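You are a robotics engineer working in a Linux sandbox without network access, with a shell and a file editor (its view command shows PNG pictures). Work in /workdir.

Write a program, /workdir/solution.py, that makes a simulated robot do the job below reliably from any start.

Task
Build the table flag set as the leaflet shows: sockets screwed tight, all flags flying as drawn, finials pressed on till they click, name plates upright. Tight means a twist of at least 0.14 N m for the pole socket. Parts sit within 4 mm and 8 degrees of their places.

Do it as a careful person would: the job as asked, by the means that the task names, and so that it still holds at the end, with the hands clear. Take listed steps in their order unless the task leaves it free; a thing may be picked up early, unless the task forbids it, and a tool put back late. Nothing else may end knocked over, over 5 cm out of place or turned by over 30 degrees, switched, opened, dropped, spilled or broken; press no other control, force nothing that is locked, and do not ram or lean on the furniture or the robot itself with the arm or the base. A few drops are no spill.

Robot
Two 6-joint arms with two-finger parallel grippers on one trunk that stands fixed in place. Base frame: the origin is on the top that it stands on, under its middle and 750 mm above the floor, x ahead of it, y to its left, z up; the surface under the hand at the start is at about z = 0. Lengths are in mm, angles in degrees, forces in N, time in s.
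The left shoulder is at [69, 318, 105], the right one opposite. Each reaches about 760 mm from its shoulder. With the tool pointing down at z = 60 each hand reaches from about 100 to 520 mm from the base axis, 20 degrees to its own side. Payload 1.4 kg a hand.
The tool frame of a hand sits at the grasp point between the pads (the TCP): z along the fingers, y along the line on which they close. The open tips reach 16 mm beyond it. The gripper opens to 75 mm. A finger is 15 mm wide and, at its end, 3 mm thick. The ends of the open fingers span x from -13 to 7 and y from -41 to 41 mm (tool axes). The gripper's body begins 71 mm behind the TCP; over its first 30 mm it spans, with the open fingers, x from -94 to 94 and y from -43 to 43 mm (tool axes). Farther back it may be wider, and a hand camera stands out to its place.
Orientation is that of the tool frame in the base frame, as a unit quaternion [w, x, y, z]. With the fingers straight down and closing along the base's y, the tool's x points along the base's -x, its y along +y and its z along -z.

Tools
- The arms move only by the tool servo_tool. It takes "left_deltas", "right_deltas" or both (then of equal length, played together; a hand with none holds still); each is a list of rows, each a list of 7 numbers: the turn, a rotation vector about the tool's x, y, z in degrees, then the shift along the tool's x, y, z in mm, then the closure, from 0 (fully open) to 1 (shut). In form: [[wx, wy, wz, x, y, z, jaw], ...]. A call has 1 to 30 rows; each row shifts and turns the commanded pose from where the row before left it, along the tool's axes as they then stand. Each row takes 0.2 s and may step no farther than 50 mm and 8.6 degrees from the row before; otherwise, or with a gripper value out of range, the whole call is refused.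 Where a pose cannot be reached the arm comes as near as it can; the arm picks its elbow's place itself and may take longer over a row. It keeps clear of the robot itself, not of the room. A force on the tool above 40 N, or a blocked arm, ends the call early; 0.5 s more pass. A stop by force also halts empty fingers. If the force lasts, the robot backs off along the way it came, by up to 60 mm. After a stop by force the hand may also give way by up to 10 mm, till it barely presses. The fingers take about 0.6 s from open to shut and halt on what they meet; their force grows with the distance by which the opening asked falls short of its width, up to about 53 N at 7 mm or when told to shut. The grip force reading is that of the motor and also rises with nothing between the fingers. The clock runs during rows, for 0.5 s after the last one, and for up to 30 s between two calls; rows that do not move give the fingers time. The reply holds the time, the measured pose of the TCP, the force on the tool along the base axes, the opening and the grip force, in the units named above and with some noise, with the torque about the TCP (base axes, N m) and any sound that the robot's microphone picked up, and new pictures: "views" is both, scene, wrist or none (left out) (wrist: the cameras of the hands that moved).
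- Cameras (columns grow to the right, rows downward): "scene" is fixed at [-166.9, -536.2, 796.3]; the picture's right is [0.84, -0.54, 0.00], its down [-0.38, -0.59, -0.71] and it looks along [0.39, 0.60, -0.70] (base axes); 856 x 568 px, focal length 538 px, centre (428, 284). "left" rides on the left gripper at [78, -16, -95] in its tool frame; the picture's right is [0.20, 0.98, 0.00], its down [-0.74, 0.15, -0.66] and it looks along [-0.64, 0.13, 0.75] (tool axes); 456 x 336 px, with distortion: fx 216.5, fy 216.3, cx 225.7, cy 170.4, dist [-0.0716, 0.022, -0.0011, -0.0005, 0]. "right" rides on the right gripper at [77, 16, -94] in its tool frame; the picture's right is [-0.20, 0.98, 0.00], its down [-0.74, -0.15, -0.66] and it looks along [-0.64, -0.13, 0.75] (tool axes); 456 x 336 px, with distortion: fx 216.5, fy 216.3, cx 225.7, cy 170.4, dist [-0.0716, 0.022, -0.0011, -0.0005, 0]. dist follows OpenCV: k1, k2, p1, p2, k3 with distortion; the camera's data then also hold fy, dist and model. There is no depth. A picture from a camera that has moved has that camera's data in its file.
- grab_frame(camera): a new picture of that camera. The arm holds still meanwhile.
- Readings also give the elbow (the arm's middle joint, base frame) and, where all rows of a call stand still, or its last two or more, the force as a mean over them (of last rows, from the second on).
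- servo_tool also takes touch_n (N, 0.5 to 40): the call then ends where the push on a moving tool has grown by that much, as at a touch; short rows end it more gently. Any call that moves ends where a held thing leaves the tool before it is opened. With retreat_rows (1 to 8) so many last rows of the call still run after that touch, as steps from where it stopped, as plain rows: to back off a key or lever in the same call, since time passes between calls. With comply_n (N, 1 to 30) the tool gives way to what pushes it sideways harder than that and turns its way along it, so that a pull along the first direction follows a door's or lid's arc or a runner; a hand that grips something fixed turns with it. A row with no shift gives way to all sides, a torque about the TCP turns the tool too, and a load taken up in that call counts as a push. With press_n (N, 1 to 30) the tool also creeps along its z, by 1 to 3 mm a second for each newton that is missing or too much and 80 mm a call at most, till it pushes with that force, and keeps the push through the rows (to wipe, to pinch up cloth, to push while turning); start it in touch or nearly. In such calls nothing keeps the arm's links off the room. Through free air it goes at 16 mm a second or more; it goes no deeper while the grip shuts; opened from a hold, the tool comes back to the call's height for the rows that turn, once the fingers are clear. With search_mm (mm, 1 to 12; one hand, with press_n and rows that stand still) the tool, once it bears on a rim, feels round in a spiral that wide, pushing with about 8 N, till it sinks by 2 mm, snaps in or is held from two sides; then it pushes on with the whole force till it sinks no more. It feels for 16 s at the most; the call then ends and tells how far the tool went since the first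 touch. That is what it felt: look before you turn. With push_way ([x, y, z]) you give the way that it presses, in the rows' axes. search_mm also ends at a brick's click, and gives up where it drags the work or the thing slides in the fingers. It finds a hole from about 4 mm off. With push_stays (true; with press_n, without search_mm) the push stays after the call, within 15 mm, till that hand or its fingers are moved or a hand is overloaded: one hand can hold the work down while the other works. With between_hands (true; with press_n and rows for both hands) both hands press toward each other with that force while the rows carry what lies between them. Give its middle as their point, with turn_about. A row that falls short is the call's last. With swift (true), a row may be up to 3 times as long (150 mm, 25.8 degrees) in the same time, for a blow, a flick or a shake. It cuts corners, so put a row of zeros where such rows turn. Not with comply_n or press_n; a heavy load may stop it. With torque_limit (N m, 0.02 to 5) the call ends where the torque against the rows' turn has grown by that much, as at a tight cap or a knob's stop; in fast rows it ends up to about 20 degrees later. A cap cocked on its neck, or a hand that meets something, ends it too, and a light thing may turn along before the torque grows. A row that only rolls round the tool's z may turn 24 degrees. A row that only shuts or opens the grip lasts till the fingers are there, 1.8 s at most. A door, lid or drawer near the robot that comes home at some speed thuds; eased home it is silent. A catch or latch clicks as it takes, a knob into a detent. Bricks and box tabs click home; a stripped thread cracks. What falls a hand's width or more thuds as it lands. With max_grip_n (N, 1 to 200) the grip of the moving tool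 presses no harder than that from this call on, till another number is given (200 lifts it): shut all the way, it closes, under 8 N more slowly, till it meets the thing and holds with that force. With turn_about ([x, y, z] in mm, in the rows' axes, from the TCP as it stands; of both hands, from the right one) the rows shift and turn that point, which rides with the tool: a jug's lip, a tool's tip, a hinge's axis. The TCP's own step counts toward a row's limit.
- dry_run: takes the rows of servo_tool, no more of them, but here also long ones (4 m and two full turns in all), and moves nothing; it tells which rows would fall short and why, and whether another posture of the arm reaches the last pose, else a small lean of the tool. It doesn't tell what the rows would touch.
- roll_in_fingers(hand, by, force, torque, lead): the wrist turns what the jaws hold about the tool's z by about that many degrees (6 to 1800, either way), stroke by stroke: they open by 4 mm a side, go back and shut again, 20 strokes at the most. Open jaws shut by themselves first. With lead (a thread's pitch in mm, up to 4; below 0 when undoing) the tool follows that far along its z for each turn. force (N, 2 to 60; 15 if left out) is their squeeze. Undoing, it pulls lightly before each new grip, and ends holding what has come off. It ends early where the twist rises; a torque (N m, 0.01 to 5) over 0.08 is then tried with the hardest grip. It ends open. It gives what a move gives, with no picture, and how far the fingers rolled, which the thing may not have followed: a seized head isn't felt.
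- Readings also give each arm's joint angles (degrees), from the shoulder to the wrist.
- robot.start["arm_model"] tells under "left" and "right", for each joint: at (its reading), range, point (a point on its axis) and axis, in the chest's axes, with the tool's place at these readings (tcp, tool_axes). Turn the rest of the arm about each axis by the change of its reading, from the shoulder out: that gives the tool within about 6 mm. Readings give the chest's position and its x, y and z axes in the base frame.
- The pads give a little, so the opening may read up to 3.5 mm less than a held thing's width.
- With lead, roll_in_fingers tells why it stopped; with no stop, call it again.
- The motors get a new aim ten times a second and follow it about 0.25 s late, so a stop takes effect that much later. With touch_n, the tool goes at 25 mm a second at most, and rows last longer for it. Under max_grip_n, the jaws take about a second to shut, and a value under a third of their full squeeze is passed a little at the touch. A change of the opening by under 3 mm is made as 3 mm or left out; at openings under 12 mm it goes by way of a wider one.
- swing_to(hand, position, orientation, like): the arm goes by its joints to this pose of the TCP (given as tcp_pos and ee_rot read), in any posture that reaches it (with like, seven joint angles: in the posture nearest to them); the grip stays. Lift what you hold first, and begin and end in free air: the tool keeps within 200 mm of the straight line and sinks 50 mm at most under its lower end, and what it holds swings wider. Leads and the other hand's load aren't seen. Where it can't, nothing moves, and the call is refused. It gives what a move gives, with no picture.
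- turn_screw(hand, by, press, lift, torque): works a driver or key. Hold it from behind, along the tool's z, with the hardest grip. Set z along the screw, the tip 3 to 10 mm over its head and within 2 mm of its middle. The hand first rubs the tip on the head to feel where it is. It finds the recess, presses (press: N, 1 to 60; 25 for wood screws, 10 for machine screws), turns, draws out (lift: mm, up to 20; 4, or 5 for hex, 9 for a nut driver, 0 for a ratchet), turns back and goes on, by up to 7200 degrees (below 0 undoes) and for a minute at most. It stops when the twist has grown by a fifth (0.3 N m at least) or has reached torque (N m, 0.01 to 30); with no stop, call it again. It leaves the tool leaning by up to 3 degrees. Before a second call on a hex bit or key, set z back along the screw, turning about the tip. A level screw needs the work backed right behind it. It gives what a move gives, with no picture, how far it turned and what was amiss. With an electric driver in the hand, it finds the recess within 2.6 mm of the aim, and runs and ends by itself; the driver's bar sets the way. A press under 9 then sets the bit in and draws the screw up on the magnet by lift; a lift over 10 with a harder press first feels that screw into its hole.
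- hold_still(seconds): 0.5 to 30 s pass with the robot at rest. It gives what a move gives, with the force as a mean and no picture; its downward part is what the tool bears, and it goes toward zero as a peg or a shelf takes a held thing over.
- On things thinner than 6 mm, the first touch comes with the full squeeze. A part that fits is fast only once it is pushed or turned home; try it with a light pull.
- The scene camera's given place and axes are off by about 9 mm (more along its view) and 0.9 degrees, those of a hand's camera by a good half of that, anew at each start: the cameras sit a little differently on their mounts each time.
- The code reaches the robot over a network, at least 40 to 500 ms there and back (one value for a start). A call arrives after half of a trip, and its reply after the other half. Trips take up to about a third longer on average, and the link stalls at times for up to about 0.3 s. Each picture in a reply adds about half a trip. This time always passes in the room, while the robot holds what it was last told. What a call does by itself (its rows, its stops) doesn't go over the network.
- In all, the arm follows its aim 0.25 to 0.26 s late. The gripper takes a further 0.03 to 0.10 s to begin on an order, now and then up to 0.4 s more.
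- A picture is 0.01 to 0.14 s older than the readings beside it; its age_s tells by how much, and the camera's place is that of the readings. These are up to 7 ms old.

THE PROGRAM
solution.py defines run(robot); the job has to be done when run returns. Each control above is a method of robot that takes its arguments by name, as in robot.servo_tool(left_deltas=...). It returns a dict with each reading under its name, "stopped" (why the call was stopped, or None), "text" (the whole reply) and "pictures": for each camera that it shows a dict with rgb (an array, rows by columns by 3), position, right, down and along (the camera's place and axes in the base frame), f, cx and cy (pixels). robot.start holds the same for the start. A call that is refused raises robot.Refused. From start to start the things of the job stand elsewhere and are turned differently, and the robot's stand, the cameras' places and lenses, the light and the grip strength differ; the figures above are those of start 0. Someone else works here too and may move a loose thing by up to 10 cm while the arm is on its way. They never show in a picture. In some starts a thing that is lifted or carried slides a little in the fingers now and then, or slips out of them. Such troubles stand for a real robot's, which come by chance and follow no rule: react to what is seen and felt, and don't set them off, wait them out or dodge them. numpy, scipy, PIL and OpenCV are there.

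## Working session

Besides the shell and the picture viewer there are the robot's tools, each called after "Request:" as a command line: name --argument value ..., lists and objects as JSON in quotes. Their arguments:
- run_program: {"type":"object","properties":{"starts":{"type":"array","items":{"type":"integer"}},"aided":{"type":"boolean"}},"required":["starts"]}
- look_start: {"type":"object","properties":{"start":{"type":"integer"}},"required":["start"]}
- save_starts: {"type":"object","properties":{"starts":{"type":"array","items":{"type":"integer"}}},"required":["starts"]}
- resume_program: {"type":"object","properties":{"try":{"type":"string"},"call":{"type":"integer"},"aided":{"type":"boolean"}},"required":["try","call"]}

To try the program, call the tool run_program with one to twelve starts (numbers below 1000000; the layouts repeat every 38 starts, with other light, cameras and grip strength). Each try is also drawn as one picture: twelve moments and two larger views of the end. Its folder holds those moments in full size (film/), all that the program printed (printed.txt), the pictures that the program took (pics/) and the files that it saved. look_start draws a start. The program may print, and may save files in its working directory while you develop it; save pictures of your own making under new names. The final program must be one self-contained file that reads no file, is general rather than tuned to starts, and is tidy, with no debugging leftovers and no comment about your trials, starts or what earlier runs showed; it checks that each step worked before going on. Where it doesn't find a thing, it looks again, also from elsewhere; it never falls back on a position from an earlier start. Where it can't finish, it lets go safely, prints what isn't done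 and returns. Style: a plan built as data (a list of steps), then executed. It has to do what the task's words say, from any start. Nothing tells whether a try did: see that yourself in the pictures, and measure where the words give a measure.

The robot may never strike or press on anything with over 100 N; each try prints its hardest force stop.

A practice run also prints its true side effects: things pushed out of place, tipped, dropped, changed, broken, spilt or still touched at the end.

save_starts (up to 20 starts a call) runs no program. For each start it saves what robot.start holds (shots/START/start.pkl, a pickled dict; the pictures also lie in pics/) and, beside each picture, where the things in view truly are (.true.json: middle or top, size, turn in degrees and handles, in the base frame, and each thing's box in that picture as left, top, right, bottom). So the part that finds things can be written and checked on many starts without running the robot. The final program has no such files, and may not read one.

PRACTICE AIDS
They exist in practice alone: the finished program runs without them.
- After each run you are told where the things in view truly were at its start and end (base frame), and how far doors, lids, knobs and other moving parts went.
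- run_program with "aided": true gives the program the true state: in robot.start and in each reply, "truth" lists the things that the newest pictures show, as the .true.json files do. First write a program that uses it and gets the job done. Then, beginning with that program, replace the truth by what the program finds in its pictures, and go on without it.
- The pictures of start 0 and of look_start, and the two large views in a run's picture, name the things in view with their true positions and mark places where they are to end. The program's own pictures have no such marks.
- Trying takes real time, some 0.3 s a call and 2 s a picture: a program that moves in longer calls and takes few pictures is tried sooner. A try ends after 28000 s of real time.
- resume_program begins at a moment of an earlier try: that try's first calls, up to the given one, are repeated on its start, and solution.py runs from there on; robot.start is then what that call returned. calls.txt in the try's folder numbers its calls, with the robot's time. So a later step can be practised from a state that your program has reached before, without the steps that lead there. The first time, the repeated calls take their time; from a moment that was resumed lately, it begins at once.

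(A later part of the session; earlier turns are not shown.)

```bash
cd /workdir; for s in 56 60 74; do echo "=== $s"; cut -c1-190 runs/039_start$s/out.txt | tail -70; done
```

```text
=== 56
    German flag scores 0.64 0.80 (known 0.57 0.79), 2.1 mm from where it was, lean 2
    move: left cost 0.5 w 14.6 grasp at [-4.61 -2.66 35.88] tilt 50 goal [0. 0. 0.] lean 0
    confirmed 0.71 0.89 [ 0.46 -0.15  0.44 -0.08 -0.09 -0.07]
    flag board seen 0.39 0.92 [-0.25 -1.05 -0.58] [ 0.   -0.06 -0.27]
      line up 0.5 1.0629683571751656 [-0.03  0.07 -0.29 -0.18  0.05  0.01] 73
    pick miss [ 0.19 -0.11  0.63 -0.05  0.03 -0.01]
    in hand: width 13.5 support 0.50 n 134 [ 2.47  0.05  0.65  0.26  0.32 -0.03] [0.38 0.17 0.14 0.38 0.28 0.25]
    flag board seen 0.81 0.93 [ 0.32 -0.73  0.02] [-0.1  -0.1  -0.18]
    move: left cost 0.0 w 14.6 grasp at [-4.88 -2.86 36.33] tilt 51 goal [0. 0. 0.] lean 0
    tangle left German flag office flag True [  1.08 -92.57 -59.42]
    meet left 0.03792003487748263 1.2 [57.48  0.   33.66]
    in hand: width 13.5 support 0.69 n 120 [-2.8  -0.18  0.98  0.21  1.15  9.92] [0.37 0.18 0.13 0.39 0.19 0.17]
    offered 0.06 0.37 [ 4.8   2.44  6.74 -3.83 -0.67  0.54]
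TROUBLE at call 95 []
pull apart any flags that are stuck together: the office flag is not where the left hand holds it out
    in hand: width 13.5 support 0.83 n 123 [ 1.04  0.06 -0.34 -0.01 -1.06 -2.45] [0.33 0.17 0.11 0.35 0.16 0.17]
== ck 96 clock 246 cpu 46 next 0 pull apart any flags that are stuck together
## pull apart any flags that are stuck together 1
    in hand: width 13.5 support 0.75 n 124 [ 1.6   0.14 -0.6  -0.48 -0.36 -0.23] [0.39 0.16 0.14 0.34 0.19 0.16]
      line up 0.5 1.2800144797963842 [-0.08  0.29  0.22 -0.06  0.    0.  ] 144
    set down miss [ 1.06 -0.98  2.39 -0.43 -0.39 -0.19]
    Chinese flag scores 0.83 0.92 (known 0.83 0.92), 1.4 mm from where it was, lean 88
    office flag scores 0.76 0.89 (known 0.63 0.63), 4.3 mm from where it was, lean 94
    German flag scores 0.08 0.60 (known 0.08 0.60), 3.2 mm from where it was, lean 8
    German flag scores 0.10 0.81 (known 0.10 0.81), 0.8 mm from where it was, lean 8
    move: right cost 0.6 w 14.6 grasp at [ 5.26 -0.   36.81] tilt 40 goal [0. 0. 0.] lean 0
    confirmed 0.07 0.54 [ 0.62  0.35  0.35  0.57 -0.23 -0.1 ]
      line up 0.4 0.24389743524035068 [ 0.1  -0.17  0.   -0.06  0.15  0.22] 141
    pick miss [-0.03 -0.66 -0.51 -0.18  0.17 -0.05]
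    in hand: width 14.3 support 0.52 n 164 [ 0.29 -0.02  0.93 -0.16 -0.03  0.46] [0.14 0.1  0.12 0.11 0.08 0.07]
    move: right cost 0.0 w 14.6 grasp at [ 6.29 -0.06 33.59] tilt 40 goal [0. 0. 0.] lean 0
    tangle right German flag office flag True [ -0.03 -79.89 -75.61]
    meet right -0.48721109564906695 1.2 [58.08 -0.   32.  ]
    in hand: width 14.3 support 0.56 n 164 [-0.17  0.08  0.09  0.05  0.01 -0.  ] [0.13 0.1  0.11 0.1  0.07 0.07]
    offered 0.39 0.61 [-0.31 -1.08 -0.2  -0.02  0.17  0.11]
      line up 0.7 0.5860240780747238 [-0.15  0.04 -0.07 -0.04 -0.21 -0.07] 30
    pick miss [-0.57  0.73 -0.9   0.32  0.24 -0.14]
    pull 11.0 [-3.49 -1.45 -2.51 -1.12 -1.04  0.7 ] [ 7.3 -3.6  3.6] 1.1 13.8
    pull 22.0 [-7.   -0.81 -4.38 -1.98 -2.15  1.18] [ 5.6 -2.1  3.7] 1.1 13.8
    pull 33.00000000000001 [-10.97  -0.96  -8.14  -2.95  -3.26   1.76] [ 7.3 -3.6  3.5] 1.4 13.8
    pull 44.0 [-14.77  -1.42 -10.54  -3.9   -4.09   2.33] [ 8.2 -3.4  4.1] 1.4 13.8
    pull 55.0 [-18.6   -1.85 -15.02  -4.48  -5.24   3.18] [ 8.9 -5.   5.2] 1.6 13.8
    pull 66.0 [-22.13  -1.78 -19.39  -5.34  -6.02   3.99] [10.6 -4.6  5.3] 1.6 13.8
    pull 77.00000000000001 [-25.89  -1.17 -22.54  -5.89  -6.99   4.72] [12.4 -9.6  7.7] 1.6 13.8
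    pull 88.0 [-30.57  -0.45 -26.58  -6.27  -8.04   5.65] [12.6 -7.8  5. ] 1.6 13.8
    pull 99.0 [-33.79   0.31 -29.45  -6.8   -8.56   6.29] [14.  -8.1  5.2] 1.9 13.8
    pull 110.0 [-38.47   0.08 -33.41  -7.44  -9.65   7.5 ] [15.6 -8.5  6.6] 1.9 13.8
the office flag has slid in the fingers (0.25)
    in hand: width 1.9 support 0.49 n 119 [ 4.22  0.49  3.03  1.71 -8.21  3.44] [1.84 0.22 0.29 0.21 0.34 0.14]
TROUBLE at call 161 ['stops so far: 1, the hardest at 40 N', 'stopped in row 8 (right hand): the force on the tool passed its limit at 40 N (the readings are from after the stop); the comman
pull apart any flags that are stuck together: the right arm was stopped: stopped in row 8 (right hand): the force on the tool passed its limit at 40 N (the readings are from after the stop);
the office flag has slid in the fingers (0.32)
    in hand: width 1.4 support 0.61 n 162 [ 2.95  0.47 -0.59 -1.64 33.75  0.53] [1.37 0.18 0.25 0.21 0.38 0.15]
    in hand: width 15.7 support 0.23 n 166 [ 0.18 -0.23 -0.2   0.42  0.03 -0.09] [0.18 0.13 0.13 0.14 0.09 0.1 ]
TROUBLE at call 166 ['stops so far: 2, the hardest at 42 N', 'stopped in row 8 (right hand): the force on the tool passed its limit at 42 N (the readings are from after the stop); the comman
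put the part down: the right arm was stopped: stopped in row 8 (right hand): the force on the tool passed its limit at 42 N (the readings are from after the stop); the commanded pose is now 
TROUBLE at call 167 ['stops so far: 3, the hardest at 42 N', 'stopped in row 10 (left hand): the force on the tool passed its limit at 40 N (the readings are from after the stop); the comman
put the part down: the left arm was stopped: stopped in row 10 (left hand): the force on the tool passed its limit at 40 N (the readings are from after the stop); the commanded pose is now t
== ck 167 clock 402 cpu 61 next 0 pull apart any flags that are stuck together
## pull apart any flags that are stuck together 2
TROUBLE at call 181 ['stops so far: 3, the hardest at 42 N']
pull apart any flags that are stuck together: the left arm finds no free way
the office flag has slid in the fingers (0.36)
    in hand: width 0.8 support 0.53 n 181 [-1.1  -0.09 -2.97 -1.01 54.57 -2.4 ] [0.63 0.13 0.12 0.12 0.37 0.14]
TROUBLE at call 183 ['stops so far: 3, the hardest at 42 N']
back off: the German flag is not between the fingers
== ck 183 clock 428 cpu 63 next 0 pull apart any flags that are stuck together
## aborted
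not done
end clock 427.6 cpu 63 calls 183
=== 60
    in hand: width 0.7 support 0.34 n 167 [-0.26 -0.12 -0.77 -0.25  0.01 -0.35] [0.44 0.17 0.59 0.17 0.31 0.11]
TROUBLE at call 115 []
pull apart any flags that are stuck together: the German flag is not between the fingers
== ck 115 clock 331 cpu 51 next 0 pull apart any flags that are stuck together
## pull apart any flags that are stuck together 1
    German flag scores 0.36 0.38 (known 0.04 0.17), 100.9 mm from where it was, lean 95
    German flag scores 0.40 0.39 (known 0.04 0.15), 119.3 mm from where it was, lean 80
    German flag scores 0.27 0.29 (known 0.04 0.14), 103.5 mm from where it was, lean 81
the German flag is not where it was
    German flag scores 0.61 0.78 (known 0.61 0.78), 0.6 mm from where it was, lean 90
    Chinese flag scores 0.80 0.85 (known 0.04 0.18), 222.3 mm from where it was, lean 91
    Chinese flag scores 0.76 0.85 (known 0.04 0.19), 221.9 mm from where it was, lean 91
the Chinese flag is not where it was
    Chinese flag scores 0.67 0.79 (known 0.51 0.80), 0.9 mm from where it was, lean 91
    office flag scores 0.51 0.71 (known 0.51 0.71), 2.0 mm from where it was, lean 1
    Chinese flag scores 0.36 0.81 (known 0.36 0.81), 1.2 mm from where it was, lean 90
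    Chinese flag scores 0.53 0.78 (known 0.42 0.78), 1.3 mm from where it was, lean 90
    move: left cost 7.2 w 14.6 grasp at [-4.2  12.93 29.37] tilt 90 goal [0. 0. 0.] lean 0
    confirmed 0.69 0.77 [ 0.15 -0.13 -0.24 -0.12  0.12 -0.07]
      line up 0.7 0.4052925261523817 [-0.02 -0.13  0.07  0.01 -0.03 -0.13] 71
    pick miss [ 0.95 -1.06  1.56 -0.48 -0.37 -0.07]
the Chinese flag has slid in the fingers (0.45)
    in hand: width 13.4 support 0.71 n 129 [ 1.35  0.22 -1.39  0.01  0.72 -1.7 ] [0.6  0.19 0.3  0.17 0.34 0.22]
    move: left cost 0.0 w 14.6 grasp at [-5.59 14.95 30.61] tilt 90 goal [0. 0. 0.] lean 0
    tangle left Chinese flag German flag False [ 0.  0. -0.]
    meet left 1.1094367317054556 1.2 [84.73  0.   18.91]
    in hand: width 13.4 support 0.67 n 128 [ 0.11  0.25  0.33 -0.07 -0.3  -0.22] [0.52 0.17 0.29 0.17 0.3  0.2 ]
    offered 0.64 0.76 [ 1.19  0.48 -2.01  1.06 -0.5   2.67]
      line up 0.5 0.6768787161931628 [-0.15 -0.3  -0.22  0.6  -0.11  0.26] 167
    pick miss [-0.21  0.49 -1.26 -0.35  0.06  0.11]
    in hand: width 0.7 support 0.53 n 163 [ 0.25  0.06 -0.19  0.44  0.65  0.07] [0.5  0.14 0.53 0.16 0.29 0.09]
    tangle right German flag Chinese flag True [ -28.47    0.   -106.25]
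    meet right -0.5259563096763904 14.6 [-2.88 -1.66 31.85]
    in hand: width 0.7 support 0.56 n 163 [-0.47 -0.13 -0.03 -0.09 -0.26 -0.05] [0.52 0.14 0.54 0.16 0.31 0.09]
    offered 0.33 0.68 [ 1.7   2.22 -0.07 -3.3   1.24  0.75]
      line up 0.7 0.7102756883156534 [ 0.1  -0.18  0.14 -0.16  0.19  0.11] 226
    pick miss [ 0.07  0.54 -2.67  0.21 -0.15  0.11]
    pull 11.0 [-2.36  4.02 -1.96 -0.68  0.35 -1.01] [ 1.3 -7.5  2.5] 13.3 0.8
    pull 22.0 [-6.17 10.36 -1.07 -1.74  0.86 -1.99] [ 2.  -6.5  0.8] 13.3 0.8
    pull 33.00000000000001 [-9.68 15.72 -0.56 -2.71  0.94 -2.67] [ 3.6 -9.9  1. ] 13.3 0.8
    pull 44.0 [-13.15  21.7   -0.71  -4.11   1.28  -3.73] [  2.9 -12.2   1.2] 13.3 0.8
    pull 55.0 [-16.29  26.66  -0.17  -4.9    1.36  -4.43] [  4.4 -13.9   2.3] 13.3 0.8
    pull 66.0 [-19.77  32.03   0.9   -6.07   1.59  -5.35] [  4.9 -13.5   0.5] 13.3 0.8
    pull 77.00000000000001 [-23.22  37.7    1.6   -6.99   1.88  -6.38] [  5.1 -15.4   0.4] 13.1 0.8
    pull 88.0 [-26.52  42.73   2.23  -7.89   2.05  -7.27] [  5.3 -15.8  -0.6] 13.1 0.8
    pull 99.0 [-30.36  48.44   2.75  -8.98   2.24  -8.24] [  5.9 -16.8  -0.1] 13.1 0.8
    pull 110.0 [-33.75  53.48   3.35  -9.96   2.39  -9.21] [  8.4 -18.6  -0.5] 13.1 0.8
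    in hand: width 13.1 support 0.50 n 147 [ 1.93  0.06  2.43  0.24  1.37 -0.51] [0.39 0.15 0.38 0.23 0.3  0.27]
TROUBLE at call 222 ['stops so far: 1, the hardest at 40 N', 'stopped in row 9 (right hand): the force on the tool passed its limit at 40 N (the readings are from after the stop); the comman
pull apart any flags that are stuck together: the right arm was stopped: stopped in row 9 (right hand): the force on the tool passed its limit at 40 N (the readings are from after the stop);
the Chinese flag has slid in the fingers (0.31)
    in hand: width 13.9 support 0.46 n 153 [ 2.69 -0.75 10.79 -1.83 12.74  3.35] [0.45 0.17 0.53 0.25 0.31 0.23]
the German flag has slid in the fingers (0.32)
    in hand: width 0.7 support 0.55 n 158 [  0.59   0.26   2.58  -0.17 -26.53   0.11] [0.63 0.14 0.69 0.19 0.2  0.12]
TROUBLE at call 226 ['stops so far: 2, the hardest at 42 N', 'stopped in row 8 (right hand): the force on the tool passed its limit at 42 N (the readings are from after the stop); the comman
put the part down: the right arm was stopped: stopped in row 8 (right hand): the force on the tool passed its limit at 42 N (the readings are from after the stop); the commanded pose is now 
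TROUBLE at call 228 ['stops so far: 3, the hardest at 42 N', 'stopped in row 24 (left hand): the force on the tool passed its limit at 41 N (the readings are from after the stop); the comman
put the part down: the left arm was stopped: stopped in row 24 (left hand): the force on the tool passed its limit at 41 N (the readings are from after the stop); the commanded pose is now t
== ck 228 clock 652 cpu 83 next 0 pull apart any flags that are stuck together
## pull apart any flags that are stuck together 2
TROUBLE at call 230 ['stops so far: 4, the hardest at 42 N', 'stopped in row 11 (right hand): the force on the tool passed its limit at 42 N (the readings are from after the stop); the comma
pull apart any flags that are stuck together: the right arm was stopped: stopped in row 11 (right hand): the force on the tool passed its limit at 42 N (the readings are from after the stop)
TROUBLE at call 231 ['stops so far: 4, the hardest at 42 N']
back off: the Chinese flag is not between the fingers
the German flag has slid in the fingers (0.55)
    in hand: width 0.7 support 0.67 n 167 [-3.5   0.08  4.01 -0.43  1.83 -0.09] [0.83 0.13 0.31 0.18 0.17 0.08]
== ck 232 clock 659 cpu 84 next 0 pull apart any flags that are stuck together
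## aborted
not done
end clock 658.6 cpu 84 calls 232
=== 74
## look round 0
arms calibrated on 467 points, 0.32 pixels off
== ck 63 clock 134 cpu 10 next 0 find the parts
## find the parts 0
== ck 97 clock 282 cpu 47 next 0 pull apart any flags that are stuck together
## pull apart any flags that are stuck together 0
    Chinese flag scores 0.71 0.77 (known 0.63 0.77), 1.5 mm from where it was, lean 89
    German flag scores 0.80 0.92 (known 0.80 0.92), 1.4 mm from where it was, lean 91
    office flag scores 0.89 0.88 (known 0.64 0.65), 1.7 mm from where it was, lean 88
    Chinese flag scores 0.78 0.80 (known 0.68 0.80), 0.5 mm from where it was, lean 89
    move: right cost 6.2 w 14.6 grasp at [-4.33 13.32 27.1 ] tilt 100 goal [0. 0. 0.] lean 0
    confirmed 0.66 0.82 [-0.47  0.35 -0.1   0.09  0.12 -0.16]
    flag board seen 0.16 0.84 [ 0.01  1.39 -0.57] [-0.41  0.15 -0.3 ]
      line up 0.7 0.3328741538378093 [ 0.06  0.03  0.03 -0.04  0.02 -0.15] 90
    pick miss [-0.31 -0.84 -0.07 -0.06  0.21 -0.39]
    in hand: width 13.2 support 0.46 n 168 [ 2.43 -0.16  1.55 -0.14  1.46 -0.5 ] [0.36 0.1  0.3  0.19 0.28 0.27]
    flag board seen 0.09 0.85 [-0.2   2.31 -0.34] [-0.4   0.12 -0.1 ]
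    move: right cost 0.0 w 14.6 grasp at [-5.   15.5  24.71] tilt 101 goal [0. 0. 0.] lean 0
    tangle right Chinese flag German flag False [ 0. -0. -0.]
    meet right 2.898169496517786 1.2 [84.   -0.   51.77]
    in hand: width 13.2 support 0.84 n 163 [-0.22  0.04  0.06 -0.1   0.06 -5.85] [0.31 0.09 0.23 0.15 0.17 0.16]
    offered 0.34 0.60 [ 1.16  3.38  0.91  1.72 -2.01 -2.61]
      line up 0.5 0.9036749104279109 [-0.07 -0.17 -0.14  0.18 -0.08  0.06] 200
    pick miss [ 0.15 -0.16 -0.17  0.07 -0.09 -0.07]
    in hand: width 0.7 support 0.30 n 99 [-0.12  0.18 -0.07  0.47  0.4   0.82] [0.96 0.2  0.59 0.33 0.26 0.17]
TROUBLE at call 142 []
pull apart any flags that are stuck together: the German flag is not between the fingers
== ck 142 clock 394 cpu 57 next 0 pull apart any flags that are stuck together
## pull apart any flags that are stuck together 1
    Chinese flag scores 0.05 0.23 (known 0.05 0.26), 304.3 mm from where it was, lean 85
the Chinese flag is not where it was
TROUBLE at call 209 []
pull apart any flags that are stuck together: not every Chinese flag is to be seen
== ck 209 clock 594 cpu 66 next 0 pull apart any flags that are stuck together
## pull apart any flags that are stuck together 2
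    German flag scores 0.20 0.19 (known 0.05 0.21), 73.6 mm from where it was, lean 89
the German flag is not where it was
    German flag scores 0.08 0.67 (known 0.03 0.12), 101.1 mm from where it was, lean 84
the German flag is not where it was
no camera gets to see the place
no camera gets to see the place
no camera gets to see the place
TROUBLE at call 274 []
pull apart any flags that are stuck together: not every German flag is to be seen
== ck 274 clock 783 cpu 96 next 0 pull apart any flags that are stuck together
## aborted
not done
end clock 783.4 cpu 96 calls 274
```

View /workdir/runs/039_start56/film.png

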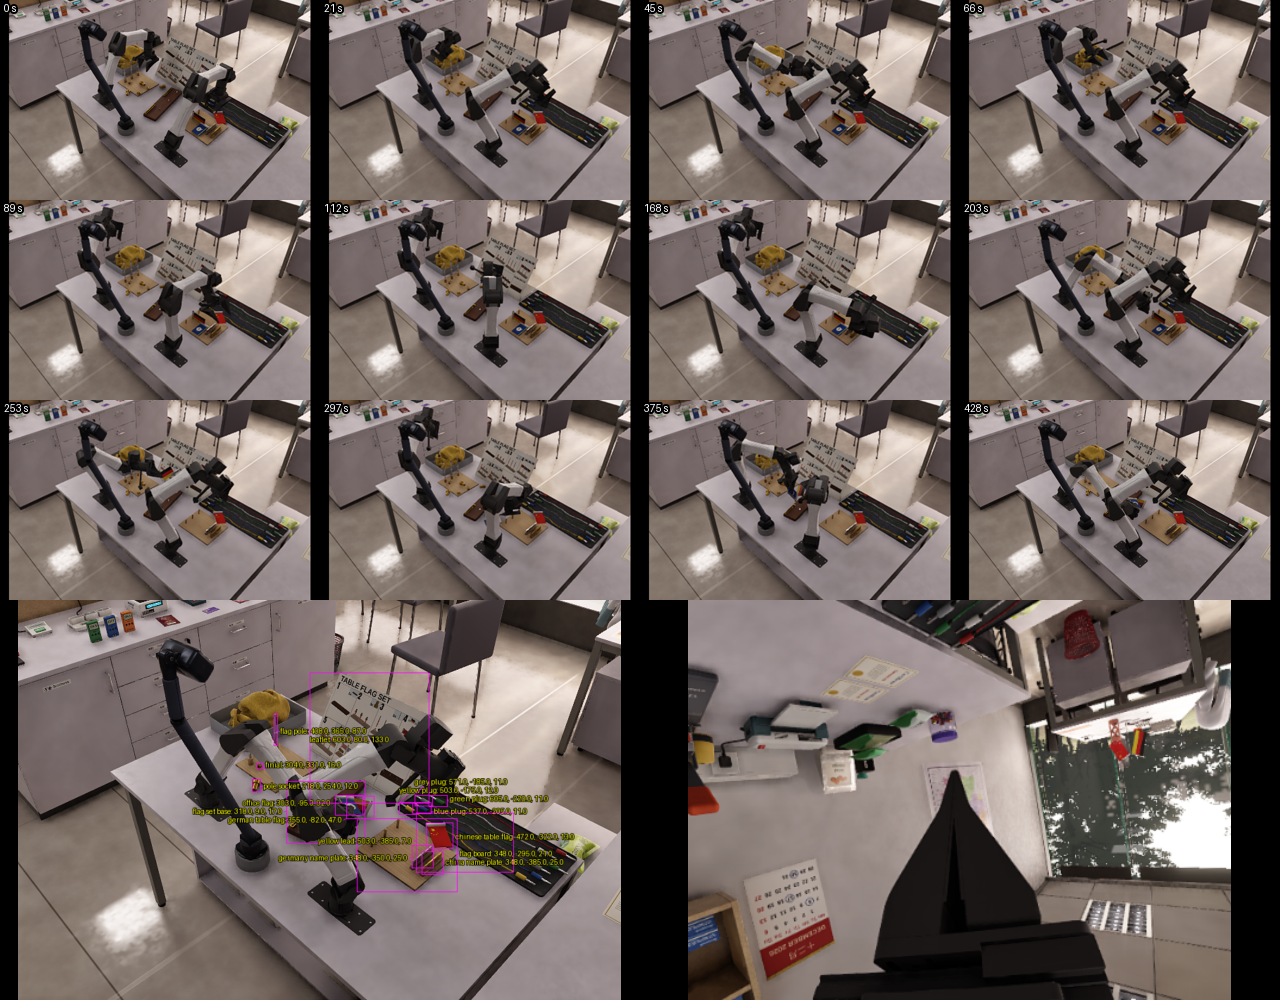

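```bash
cd /workdir && cat tt.py vv.py dev.py; ls runs/039_start56 runs/039_start56/views | head -80 | tr '\n' ' '
```

```text
import pickle,glob
def truth_at(run,call):
    T=pickle.load(open(f'/workdir/runs/{run}/views/{call:04d}.pkl','rb'))['truth'] or []
    if not isinstance(T,list): T=sum([v if isinstance(v,list) else v['things'] for v in T.values()],[])
    return T
def vcalls(run): return sorted(int(f[-8:-4]) for f in glob.glob(f'/workdir/runs/{run}/views/*.pkl'))
def track(run,name,lo,hi,near=None):
    last=None
    for c in vcalls(run):
        if lo<=c<=hi:
            s=sorted({(*map(int,t['centre']),int(t['yaw']),int(t['tilt'])) for t in truth_at(run,c) if name in t['name'] and 'yaw' in t and (near is None or abs(t['centre'][0]-near[0])+abs(t['centre'][1]-near[1])<near[2])})
            if s and s!=last: print(c,*s,end='; '); last=s
    print()
# vv.py run kind half cols [calls...] : crops round the held thing (or the one of that kind nearest the picture's middle), with the believed outline
import sys,glob
from lg import *
from mont import mont
KINDS={k.name:k for k in [*[k for k in globals().values() if isinstance(k,Kind)],UNSEEN.kind,BASE,POLE_BOARD,FLAG_BOARD,SOCKET,FINIAL,POLE,TRAY,LEAFLET,*FLAGS,*PLATES]}
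def vload(run,call):
    d=pickle.load(open(f'/workdir/runs/{run}/views/{call:04d}.pkl','rb')); v=unpack(d); v.things=[Thing(KINDS[n],p) for n,p,h in d['things']]; v.held=next((t for t,x in zip(v.things,d['things']) if x[2]),None); return v
def calls(run): return sorted(int(f[-8:-4]) for f in glob.glob(f'/workdir/runs/{run}/views/*.pkl'))
def shot(v,p,half,n=250,things=(),label=''):
    l=carry(inverse(v.camera),[p])[0]; c=to_pixels(l); h=half*FOCAL/max(l[2],60); s=n/(2*h); M=np.array([[-s,0,(c[0]+h)*s],[0,-s,(c[1]+h)*s]])
    im=cv2.warpAffine(np.clip(v.rgb*v.gains*1.15,0,255).astype(np.uint8)[...,::-1],M,(n,n),flags=cv2.INTER_CUBIC)
    for t in things:
        for u in trace(t.kind.solids,t.pose,v,()).pixels@M[:,:2].T+M[:,2]: cv2.circle(im,(int(u[0]*8),int(u[1]*8)),5,(0,255,0),-1,cv2.LINE_AA,3)
    cv2.putText(im,label,(3,12),0,.45,(255,255,0),1); return im
if __name__=='__main__':
    run,kind,half,cols=sys.argv[1],sys.argv[2],float(sys.argv[3]),int(sys.argv[4]); cs=[int(c) for c in sys.argv[5:]] or calls(run); ims=[]
    if len(cs)==2 and cs[1]<0: cs=[c for c in calls(run) if cs[0]<=c<=-cs[1]]
    for c in cs:
        v=vload(run,c); ts=[t for t in v.things if kind in t.kind.name]
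        t=v.held if v.held in ts else min(ts,key=lambda t:length(v.pixels([t.middle()])[0]-CENTRE)+length(t.middle()-v.camera[:3,3]))
        ims.append(shot(v,t.middle(),half,1000//cols,[t],f'{c}{"H" if t is v.held else ""}'))
    cv2.imwrite('/workdir/v/a.png',mont(ims,cols))
# development helpers, appended to the program in practice runs only
import pickle,time,sys,os,glob,json,io,traceback
np.set_printoptions(precision=2,suppress=True,linewidth=170)
class Logged:
    def __init__(s,robot): s.r=robot; s.start=robot.start; s.Refused=robot.Refused; s.log=[]; s.n=0; s.last=robot.start; s.truth=robot.start.get('truth')
    def __getattr__(s,name):
        if name.startswith('__'): raise AttributeError(name)
        def f(**k):
            r=getattr(s.r,name)(**k)
            if name!='dry_run': s.n+=1; s.last=r
            if r.get('truth'): s.truth=r['truth']
            s.log.append((name,k,{a:b for a,b in r.items() if a!='pictures'})); return r
        return f
_look=Arm.look
def _logged_look(self):
    v=_look(self); v.call=self.robot.n; v.clock=self.reply['clock']; save_view(v,self); return v
Arm.look=_logged_look
def save_view(v,arm):
    d={k:getattr(v,k) for k in ('side','read','way','width','camera','tool','gains','call','clock')}; d['png']=cv2.imencode('.png',v.rgb)[1]
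    d['things']=[(t.kind.name,t.pose.copy(),t is arm.held) for t in CELL[0].things[3:]] if CELL else []; d['truth']=arm.robot.truth
    os.makedirs('views',exist_ok=True); pickle.dump(d,open(f'views/{v.call:04d}.pkl','wb'))
CELL=[]
def _named():
    out={}
    for k,v in globals().items():
        if isinstance(v,type) and v.__module__==Arm.__module__ or isinstance(v,(Kind,Thing,Grips)): out[k]=v
        elif isinstance(v,(tuple,list)) and v and isinstance(v[0],(Kind,Thing,Grips)): out.update({f'{k}{i}':x for i,x in enumerate(v)})
    return out
def checkpoint(cell,index,label,state=None):
    ids={id(v):k for k,v in _named().items()}; ids[id(cell.robot)]='robot'
    class P(pickle.Pickler):
        def persistent_id(s,o): return ids.get(id(o))
    r=cell.robot.last
    for a in cell.arms: a.reply={k:v for k,v in a.reply.items() if k!='pictures'}
    with open(f'ck_{cell.robot.n:04d}.pkl','wb') as f:
        pickle.dump((r['clock'],list(r['left_joint angles'])+list(r['right_joint angles']),cell.robot.n,index,label),f); P(f).dump((cell,state))
    print(f'== ck {cell.robot.n} clock {r["clock"]:.0f} cpu {time.process_time():.0f} next {index} {label}')
def restore(robot):
    r=robot.start; me=np.array(list(r['left_joint angles'])+list(r['right_joint angles'])); best=None
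    for fn in sorted(glob.glob('/workdir/runs/*/ck_*.pkl')):
        try: c,q,n,i,l=pickle.load(open(fn,'rb'))
        except Exception: continue
        d=abs(c-r['clock'])*.2+np.abs(me-q).max()
        if best is None or d<=best[0]: best=(d,fn)
    named=_named(); named['robot']=robot
    class U(pickle.Unpickler):
        def persistent_load(s,k): return named[k]
    with open(best[1],'rb') as f:
        c,q,n,i,l=pickle.load(f); cell,state=U(f).load()
    robot.n=n; print('resumed',best,i,l)
    for a in cell.arms: a.riders=getattr(a,'riders',{}); a.take_readings(r)
    cell.busy=None
    for t in cell.things: t.pose=twist(untwist(t.pose))
    return cell,i,state
def begin(robot):
    robot=Logged(robot)
    cell,i,state=restore(robot) if robot.start['clock']>5 else (Cell(robot),0,None)
    CELL.append(cell); return cell,i,state
def finish(cell):
    pickle.dump(dict(calls=cell.robot.log),open('log.pkl','wb')); print('end clock',cell.robot.last['clock'],'cpu',round(time.process_time()),'calls',cell.robot.n)
def truths(cell,*names):
    T=cell.robot.truth or []
    if not isinstance(T,list): T=sum([v if isinstance(v,list) else v['things'] for v in T.values()],[])
    out=[]
    for t in T:
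        if any(n in t['name'] for n in names) and 'yaw' in t:
            s=(t['name'],t['centre'],t['yaw'],t['tilt'])
            if s not in out: out.append(s)
    return out
def state_line(arm,tag=''):
    r=arm.reply; n=arm.name
    print(tag,'part',arm.held.pose[:3,3] if arm.held else arm.tool[:3,3],'lag',arm.aim-arm.read,'F',r[n+'_wrist_force'],'T',r[n+'_wrist_torque'],'w',arm.width,[l for l in r['text'].split('\n') if not l.startswith(('left','right','chest','clock'))])
def raw(arm,rows,**k):
    jaw=float(np.clip(1-arm.opening/OPENING,0,1))
    arm.take_readings(arm.robot.servo_tool(**{arm.name+'_deltas':[[*map(float,r),jaw] for r in rows]},**k))
def read_way(arm,way):
    """true direction -> direction in the rows' axes"""
    t=links(arm.stated_root,arm.build.read_joints(arm.solve(np.array([arm.tool,nudge(arm.tool,np.r_[way*2,0,0,0])])),0))[:,6]
    return unit((inverse(t[0])@t[1])[:3,3])
runs/039_start56: calls.txt ck_0063.pkl ck_0096.pkl ck_0167.pkl ck_0183.pkl film film.png log.pkl out.txt pics printed.txt solution.py views  runs/039_start56/views: 0007.pkl 0009.pkl 0011.pkl 0013.pkl 0015.pkl 0017.pkl 0019.pkl 0021.pkl 0023.pkl 0025.pkl 0027.pkl 0029.pkl 0031.pkl 0033.pkl 0037.pkl 0039.pkl 0041.pkl 0043.pkl 0045.pkl 0047.pkl 0049.pkl 0051.pkl 0053.pkl 0055.pkl 0057.pkl 0059.pkl 0061.pkl 0063.pkl 0066.pkl 0068.pkl 0070.pkl 0072.pkl 0074.pkl 0076.pkl 0079.pkl 0086.pkl 0089.pkl 0091.pkl 0093.pkl 0095.pkl 0096.pkl 0099.pkl 0108.pkl 0110.pkl 0113.pkl 0115.pkl 0117.pkl 0119.pkl 0121.pkl 0123.pkl 0125.pkl 0133.pkl 0136.pkl 0138.pkl 0140.pkl 0143.pkl 0160.pkl 0162.pkl 0163.pkl 0182.pkl 0183.pkl 
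```

```bash
cd /workdir && python vv.py 039_start56 German 90 4 79 86 91 93 95 125 133 136 138 140 143 160 162 163 182 183 && python - <<'EOF'
from tt import *
for n in ('german table','office flag'):
    track('039_start56',n,60,200)
for n in ('german table','chinese'):
    track('039_start60',n,60,260)
for n in ('german table','chinese','office flag'):
    track('039_start74',n,60,260)
EOF
```

```text
61 (348, -252, 37, -89, 1); 86 (354, -251, 71, -82, 2); 89 (360, 32, 212, -49, 48); 93 (360, 33, 211, -48, 48); 99 (300, -124, 69, -120, 9); 108 (304, -119, 32, -121, 8); 133 (303, -118, 71, -121, 8); 136 (307, 18, 136, -150, 66); 140 (307, 18, 135, -150, 66); 160 (275, 25, 114, -140, 60); 162 (312, -33, 140, -158, 49); 163 (312, -33, 139, -158, 49); 182 (355, -83, 47, 147, 154); 183 (355, -82, 47, 147, 154); 
61 (308, -306, 16, -179, 90); 86 (320, -309, 49, -172, 89); 89 (351, -27, 249, -159, 131); 95 (351, -26, 248, -159, 131); 99 (239, -147, 42, 150, 82); 108 (242, -145, 9, 149, 93); 133 (242, -144, 48, 149, 94); 136 (237, 19, 145, 155, 71); 138 (237, 18, 144, 155, 71); 160 (205, 17, 113, 163, 67); 162 (243, -16, 142, 128, 79); 163 (243, -16, 142, 128, 80); 182 (303, -95, 92, -119, 107); 
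61 (387, -253, 14, 141, 90); 90 (389, -253, 53, 138, 91); 93 (298, -1, 143, -179, 7); 95 (297, 0, 143, -179, 7); 100 (296, 0, 143, -179, 7); 111 (296, 1, 142, 180, 7); 115 (423, -6, 237, 89, 101); 118 (403, -63, 6, -159, 90); 176 (407, -66, 39, -159, 89); 179 (378, 15, 204, -164, 150); 183 (378, 16, 204, -163, 150); 194 (379, 17, 204, -163, 150); 197 (372, -5, 143, -98, 51); 201 (373, -5, 143, -98, 51); 203 (373, -5, 144, -98, 51); 220 (337, 29, 154, -103, 57); 223 (342, -32, 213, -113, 80); 231 (276, -123, 318, -125, 95); 232 (276, -124, 318, -125, 95); 
61 (437, -245, 16, -107, 90); 90 (440, -247, 52, -109, 84); 93 (332, -6, 180, 21, 113); 95 (331, -5, 181, 22, 113); 100 (330, -5, 180, 22, 113); 111 (330, -5, 180, 21, 113); 115 (386, -38, 224, -25, 81); 118 (421, -15, 8, -47, 90); 176 (424, -18, 42, -47, 90); 179 (395, 37, 161, -17, 50); 181 (394, 37, 160, -17, 50); 183 (394, 38, 160, -17, 50); 194 (395, 39, 161, -17, 50); 197 (350, 40, 154, 0, 80); 199 (351, 40, 155, 0, 80); 203 (352, 40, 155, 0, 80); 220 (317, 79, 157, -17, 70); 223 (321, 17, 200, -16, 60); 231 (254, -69, 299, -20, 58); 232 (254, -69, 299, -20, 57); 
61 (279, -267, 16, 164, 90); 123 (279, -264, 44, 164, 94); 126 (330, 18, 244, 136, 64); 128 (329, 18, 244, 137, 63); 131 (328, 18, 244, 137, 63); 133 (328, 18, 244, 138, 63); 142 (328, 18, 244, 137, 63); 146 (300, 449, 323, -148, 19); 149 (325, 521, 32, 169, 84); 
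61 (352, -257, 16, 139, 89); 123 (352, -253, 46, 140, 91); 126 (328, 11, 318, 138, 40); 128 (327, 11, 317, 138, 40); 131 (327, 11, 317, 138, 39); 142 (326, 11, 317, 138, 39); 146 (346, 477, 373, -152, 6); 149 (386, 539, 69, 142, 72); 
61 (277, -309, 15, -8, 90); 123 (278, -306, 47, -7, 86); 126 (364, -4, 235, -49, 108); 128 (364, -4, 235, -48, 108); 131 (363, -4, 235, -47, 108); 133 (363, -4, 234, -47, 108); 142 (362, -4, 235, -48, 108); 146 (320, 461, 287, 32, 153); 149 (328, 479, 33, -1, 91); 
```

View /workdir/v/a.png

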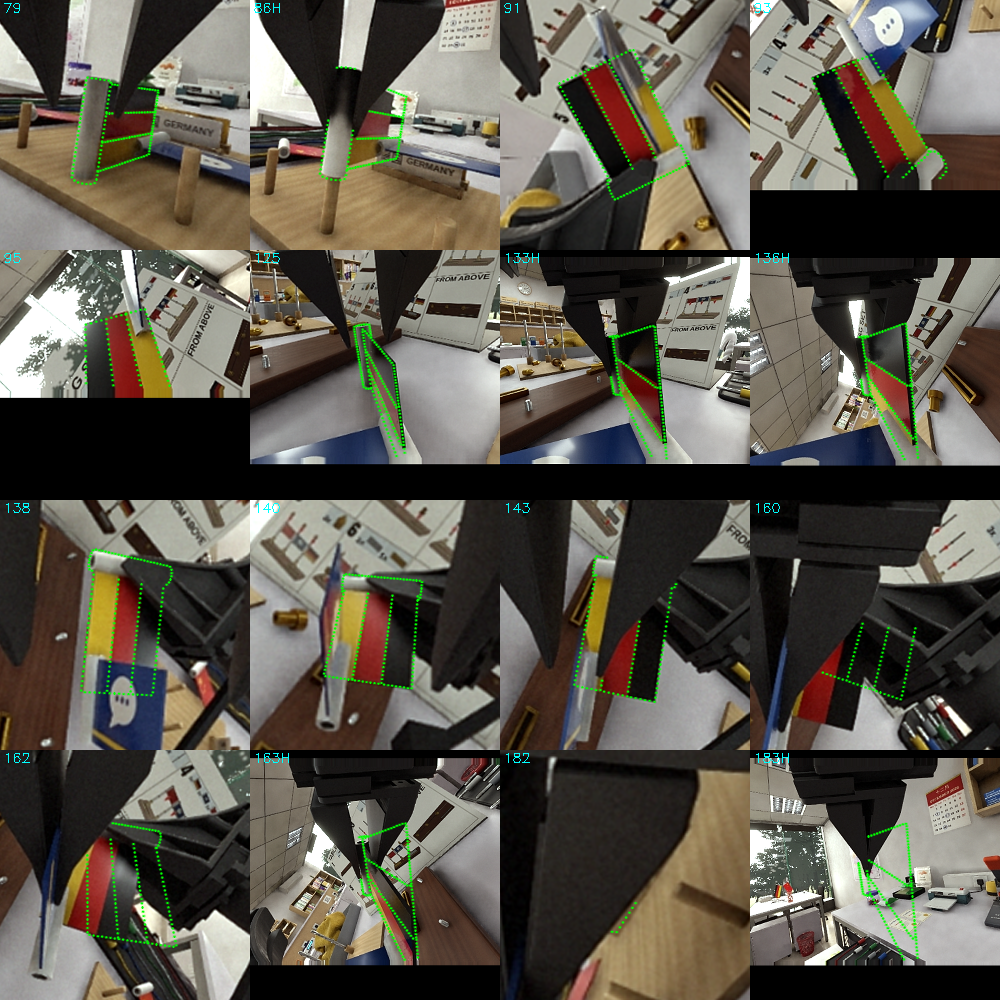

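```bash
cd /workdir && cat > t62.py <<'EOF'
import pickle,glob,numpy as np,re
for r in sorted(glob.glob('runs/03[679]_*')):
    try: L=pickle.load(open(r+'/log.pkl','rb'))['calls']
    except Exception as e: continue
    L=[c for c in L if c[0]!='dry_run']
    out=[]
    for side in ('left','right'):
        seg=[]
        for n,(name,k,rep) in enumerate(L):
            w=rep.get(side+'_gripper_width'); f=rep.get(side+'_grasp_force')
            if w is None: continue
            if w<2.5: seg.append((n+1,w,f))
            elif seg:
                a=np.array(seg); out.append(f'{side[0]}{int(a[0,0])}:{np.median(a[:,1]):.1f}({a[:,1].min():.1f}-{a[:,1].max():.1f})/{np.median(a[:,2]):.0f}N'); seg=[]
    print(r[5:],' '.join(out[:9]))
EOF
python t62.py; grep -n "w 1.2 " runs/03[67]_*/out.txt | cut -c1-120 | head -30
```

```text
036_start46 l593:0.0(0.0-0.0)/28N l615:0.0(0.0-0.0)/45N l659:0.0(0.0-0.0)/43N l680:0.0(0.0-0.0)/45N l722:0.0(0.0-0.0)/34N l734:0.0(0.0-0.0)/21N l745:0.0(0.0-0.0)/42N l754:0.0(0.0-0.0)/32N l986:0.0(0.0-0.0)/45N
036_start47 
036_start48 l842:0.0(0.0-0.0)/39N l863:0.0(0.0-0.0)/42N l883:0.0(0.0-0.0)/38N r621:0.0(0.0-0.0)/24N r635:0.0(0.0-0.0)/15N r852:0.0(0.0-0.0)/31N r873:0.0(0.0-0.0)/32N r899:0.0(0.0-0.0)/37N r910:0.0(0.0-0.0)/38N
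036_start49 l622:0.0(0.0-0.0)/34N l727:0.0(0.0-0.0)/33N r678:0.7(0.7-0.7)/0N r940:0.0(0.0-0.0)/41N
036_start50 l810:0.0(0.0-0.0)/0N l829:0.0(0.0-0.0)/0N r736:0.0(0.0-0.0)/21N r751:0.0(0.0-0.0)/0N r800:0.0(0.0-0.0)/17N r820:0.0(0.0-0.0)/0N
036_start51 l594:0.0(0.0-0.0)/15N l605:0.0(0.0-0.0)/16N l815:0.3(0.3-0.3)/0N l1056:0.0(0.0-0.0)/10N l1079:0.0(0.0-0.0)/8N l1098:0.0(0.0-0.0)/8N l1109:1.0(1.0-1.0)/0N l1130:0.6(0.6-0.6)/0N l1162:0.0(0.0-0.0)/19N
036_start52 l420:0.0(0.0-0.0)/25N r643:0.0(0.0-0.0)/39N r737:0.0(0.0-0.0)/0N r1037:0.0(0.0-0.0)/30N
036_start53 l631:0.0(0.0-0.0)/23N l644:0.0(0.0-0.0)/14N l655:0.0(0.0-0.0)/17N l700:0.0(0.0-0.0)/17N l762:0.0(0.0-0.0)/0N
036_start54 
036_start55 
037_start56 l578:0.0(0.0-0.0)/26N r602:0.5(0.5-0.5)/50N
037_start57 l633:0.0(0.0-0.0)/46N l657:0.0(0.0-0.0)/43N r645:0.0(0.0-0.0)/18N
037_start58 l621:0.0(0.0-0.0)/42N r669:0.0(0.0-0.0)/0N
037_start59 l593:0.0(0.0-0.0)/0N
037_start60 l574:0.3(0.3-0.3)/0N l688:0.0(0.0-0.0)/22N l707:0.0(0.0-0.0)/0N l725:0.0(0.0-0.0)/12N l790:0.0(0.0-0.0)/19N l859:0.0(0.0-0.0)/45N l905:0.0(0.0-0.0)/19N l1100:0.0(0.0-0.0)/25N l1114:0.8(0.8-0.8)/0N
037_start61 r591:0.0(0.0-0.0)/0N r643:0.0(0.0-0.0)/0N r697:0.0(0.0-0.0)/18N r1053:0.0(0.0-0.0)/0N
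037_start62 l555:0.0(0.0-0.0)/28N l568:0.0(0.0-0.0)/30N r707:0.0(0.0-0.0)/11N
037_start63 l234:0.0(0.0-0.0)/15N l250:0.0(0.0-0.0)/43N
037_start64 
037_start65 l335:0.0(0.0-0.0)/40N l725:0.0(0.0-0.0)/23N l789:0.0(0.0-0.0)/11N l815:0.2(0.2-0.2)/0N r778:0.0(0.0-0.0)/18N r800:0.0(0.0-0.0)/11N r825:0.0(0.0-0.0)/18N r853:0.8(0.8-0.8)/33N
039_start56 
039_start60 l106:0.7(0.7-0.7)/59N
039_start74 l138:0.7(0.7-0.7)/58N
runs/036_start46/out.txt:234:    move: right cost 2.7 w 1.2 grasp at [31.91 -0.   50.64] tilt 40 goal [194.04 -70.66 119
runs/036_start46/out.txt:305:    move: right cost 2.7 w 1.2 grasp at [31.91 -0.   50.64] tilt 40 goal [194.04 -70.66 119
runs/036_start46/out.txt:312:    move: right cost 1.6 w 1.2 grasp at [32.25 -0.02 46.66] tilt 40 goal [194.04 -70.66 119
runs/036_start51/out.txt:224:    move: right cost 1.2 w 1.2 grasp at [31.91 -0.   50.64] tilt 40 goal [257.74 -74.12 120
runs/036_start51/out.txt:272:    move: right cost 1.4 w 1.2 grasp at [31.91 -0.   50.64] tilt 40 goal [257.74 -74.12 120
runs/036_start51/out.txt:279:    move: right cost 0.0 w 1.2 grasp at [30.11  0.16 48.07] tilt 40 goal [257.74 -74.12 120
runs/036_start51/out.txt:317:    move: right cost 1.3 w 1.2 grasp at [31.91 -0.   50.64] tilt 40 goal [292.83  24.84 120
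runs/036_start51/out.txt:324:    move: right cost 0.0 w 1.2 grasp at [33.42 -0.04 46.2 ] tilt 40 goal [292.83  24.84 120
runs/037_start56/out.txt:273:    move: right cost 1.7 w 1.2 grasp at [31.91 -0.   50.64] tilt 40 goal [235.08 -24.07 119
runs/037_start56/out.txt:280:    move: right cost 0.4 w 1.2 grasp at [30.77 -0.22 48.  ] tilt 41 goal [235.08 -24.07 119
runs/037_start65/out.txt:304:    move: right cost 1.6 w 1.2 grasp at [31.91 -0.   50.64] tilt 40 goal [246.01  13.42 119
runs/037_start65/out.txt:378:    move: right cost 4.0 w 1.2 grasp at [57.61 -0.   49.37] tilt 50 goal [246.01  13.42 119
runs/037_start65/out.txt:385:    move: right cost 0.0 w 1.2 grasp at [57.86  0.02 48.9 ] tilt 49 goal [246.01  13.42 119
```

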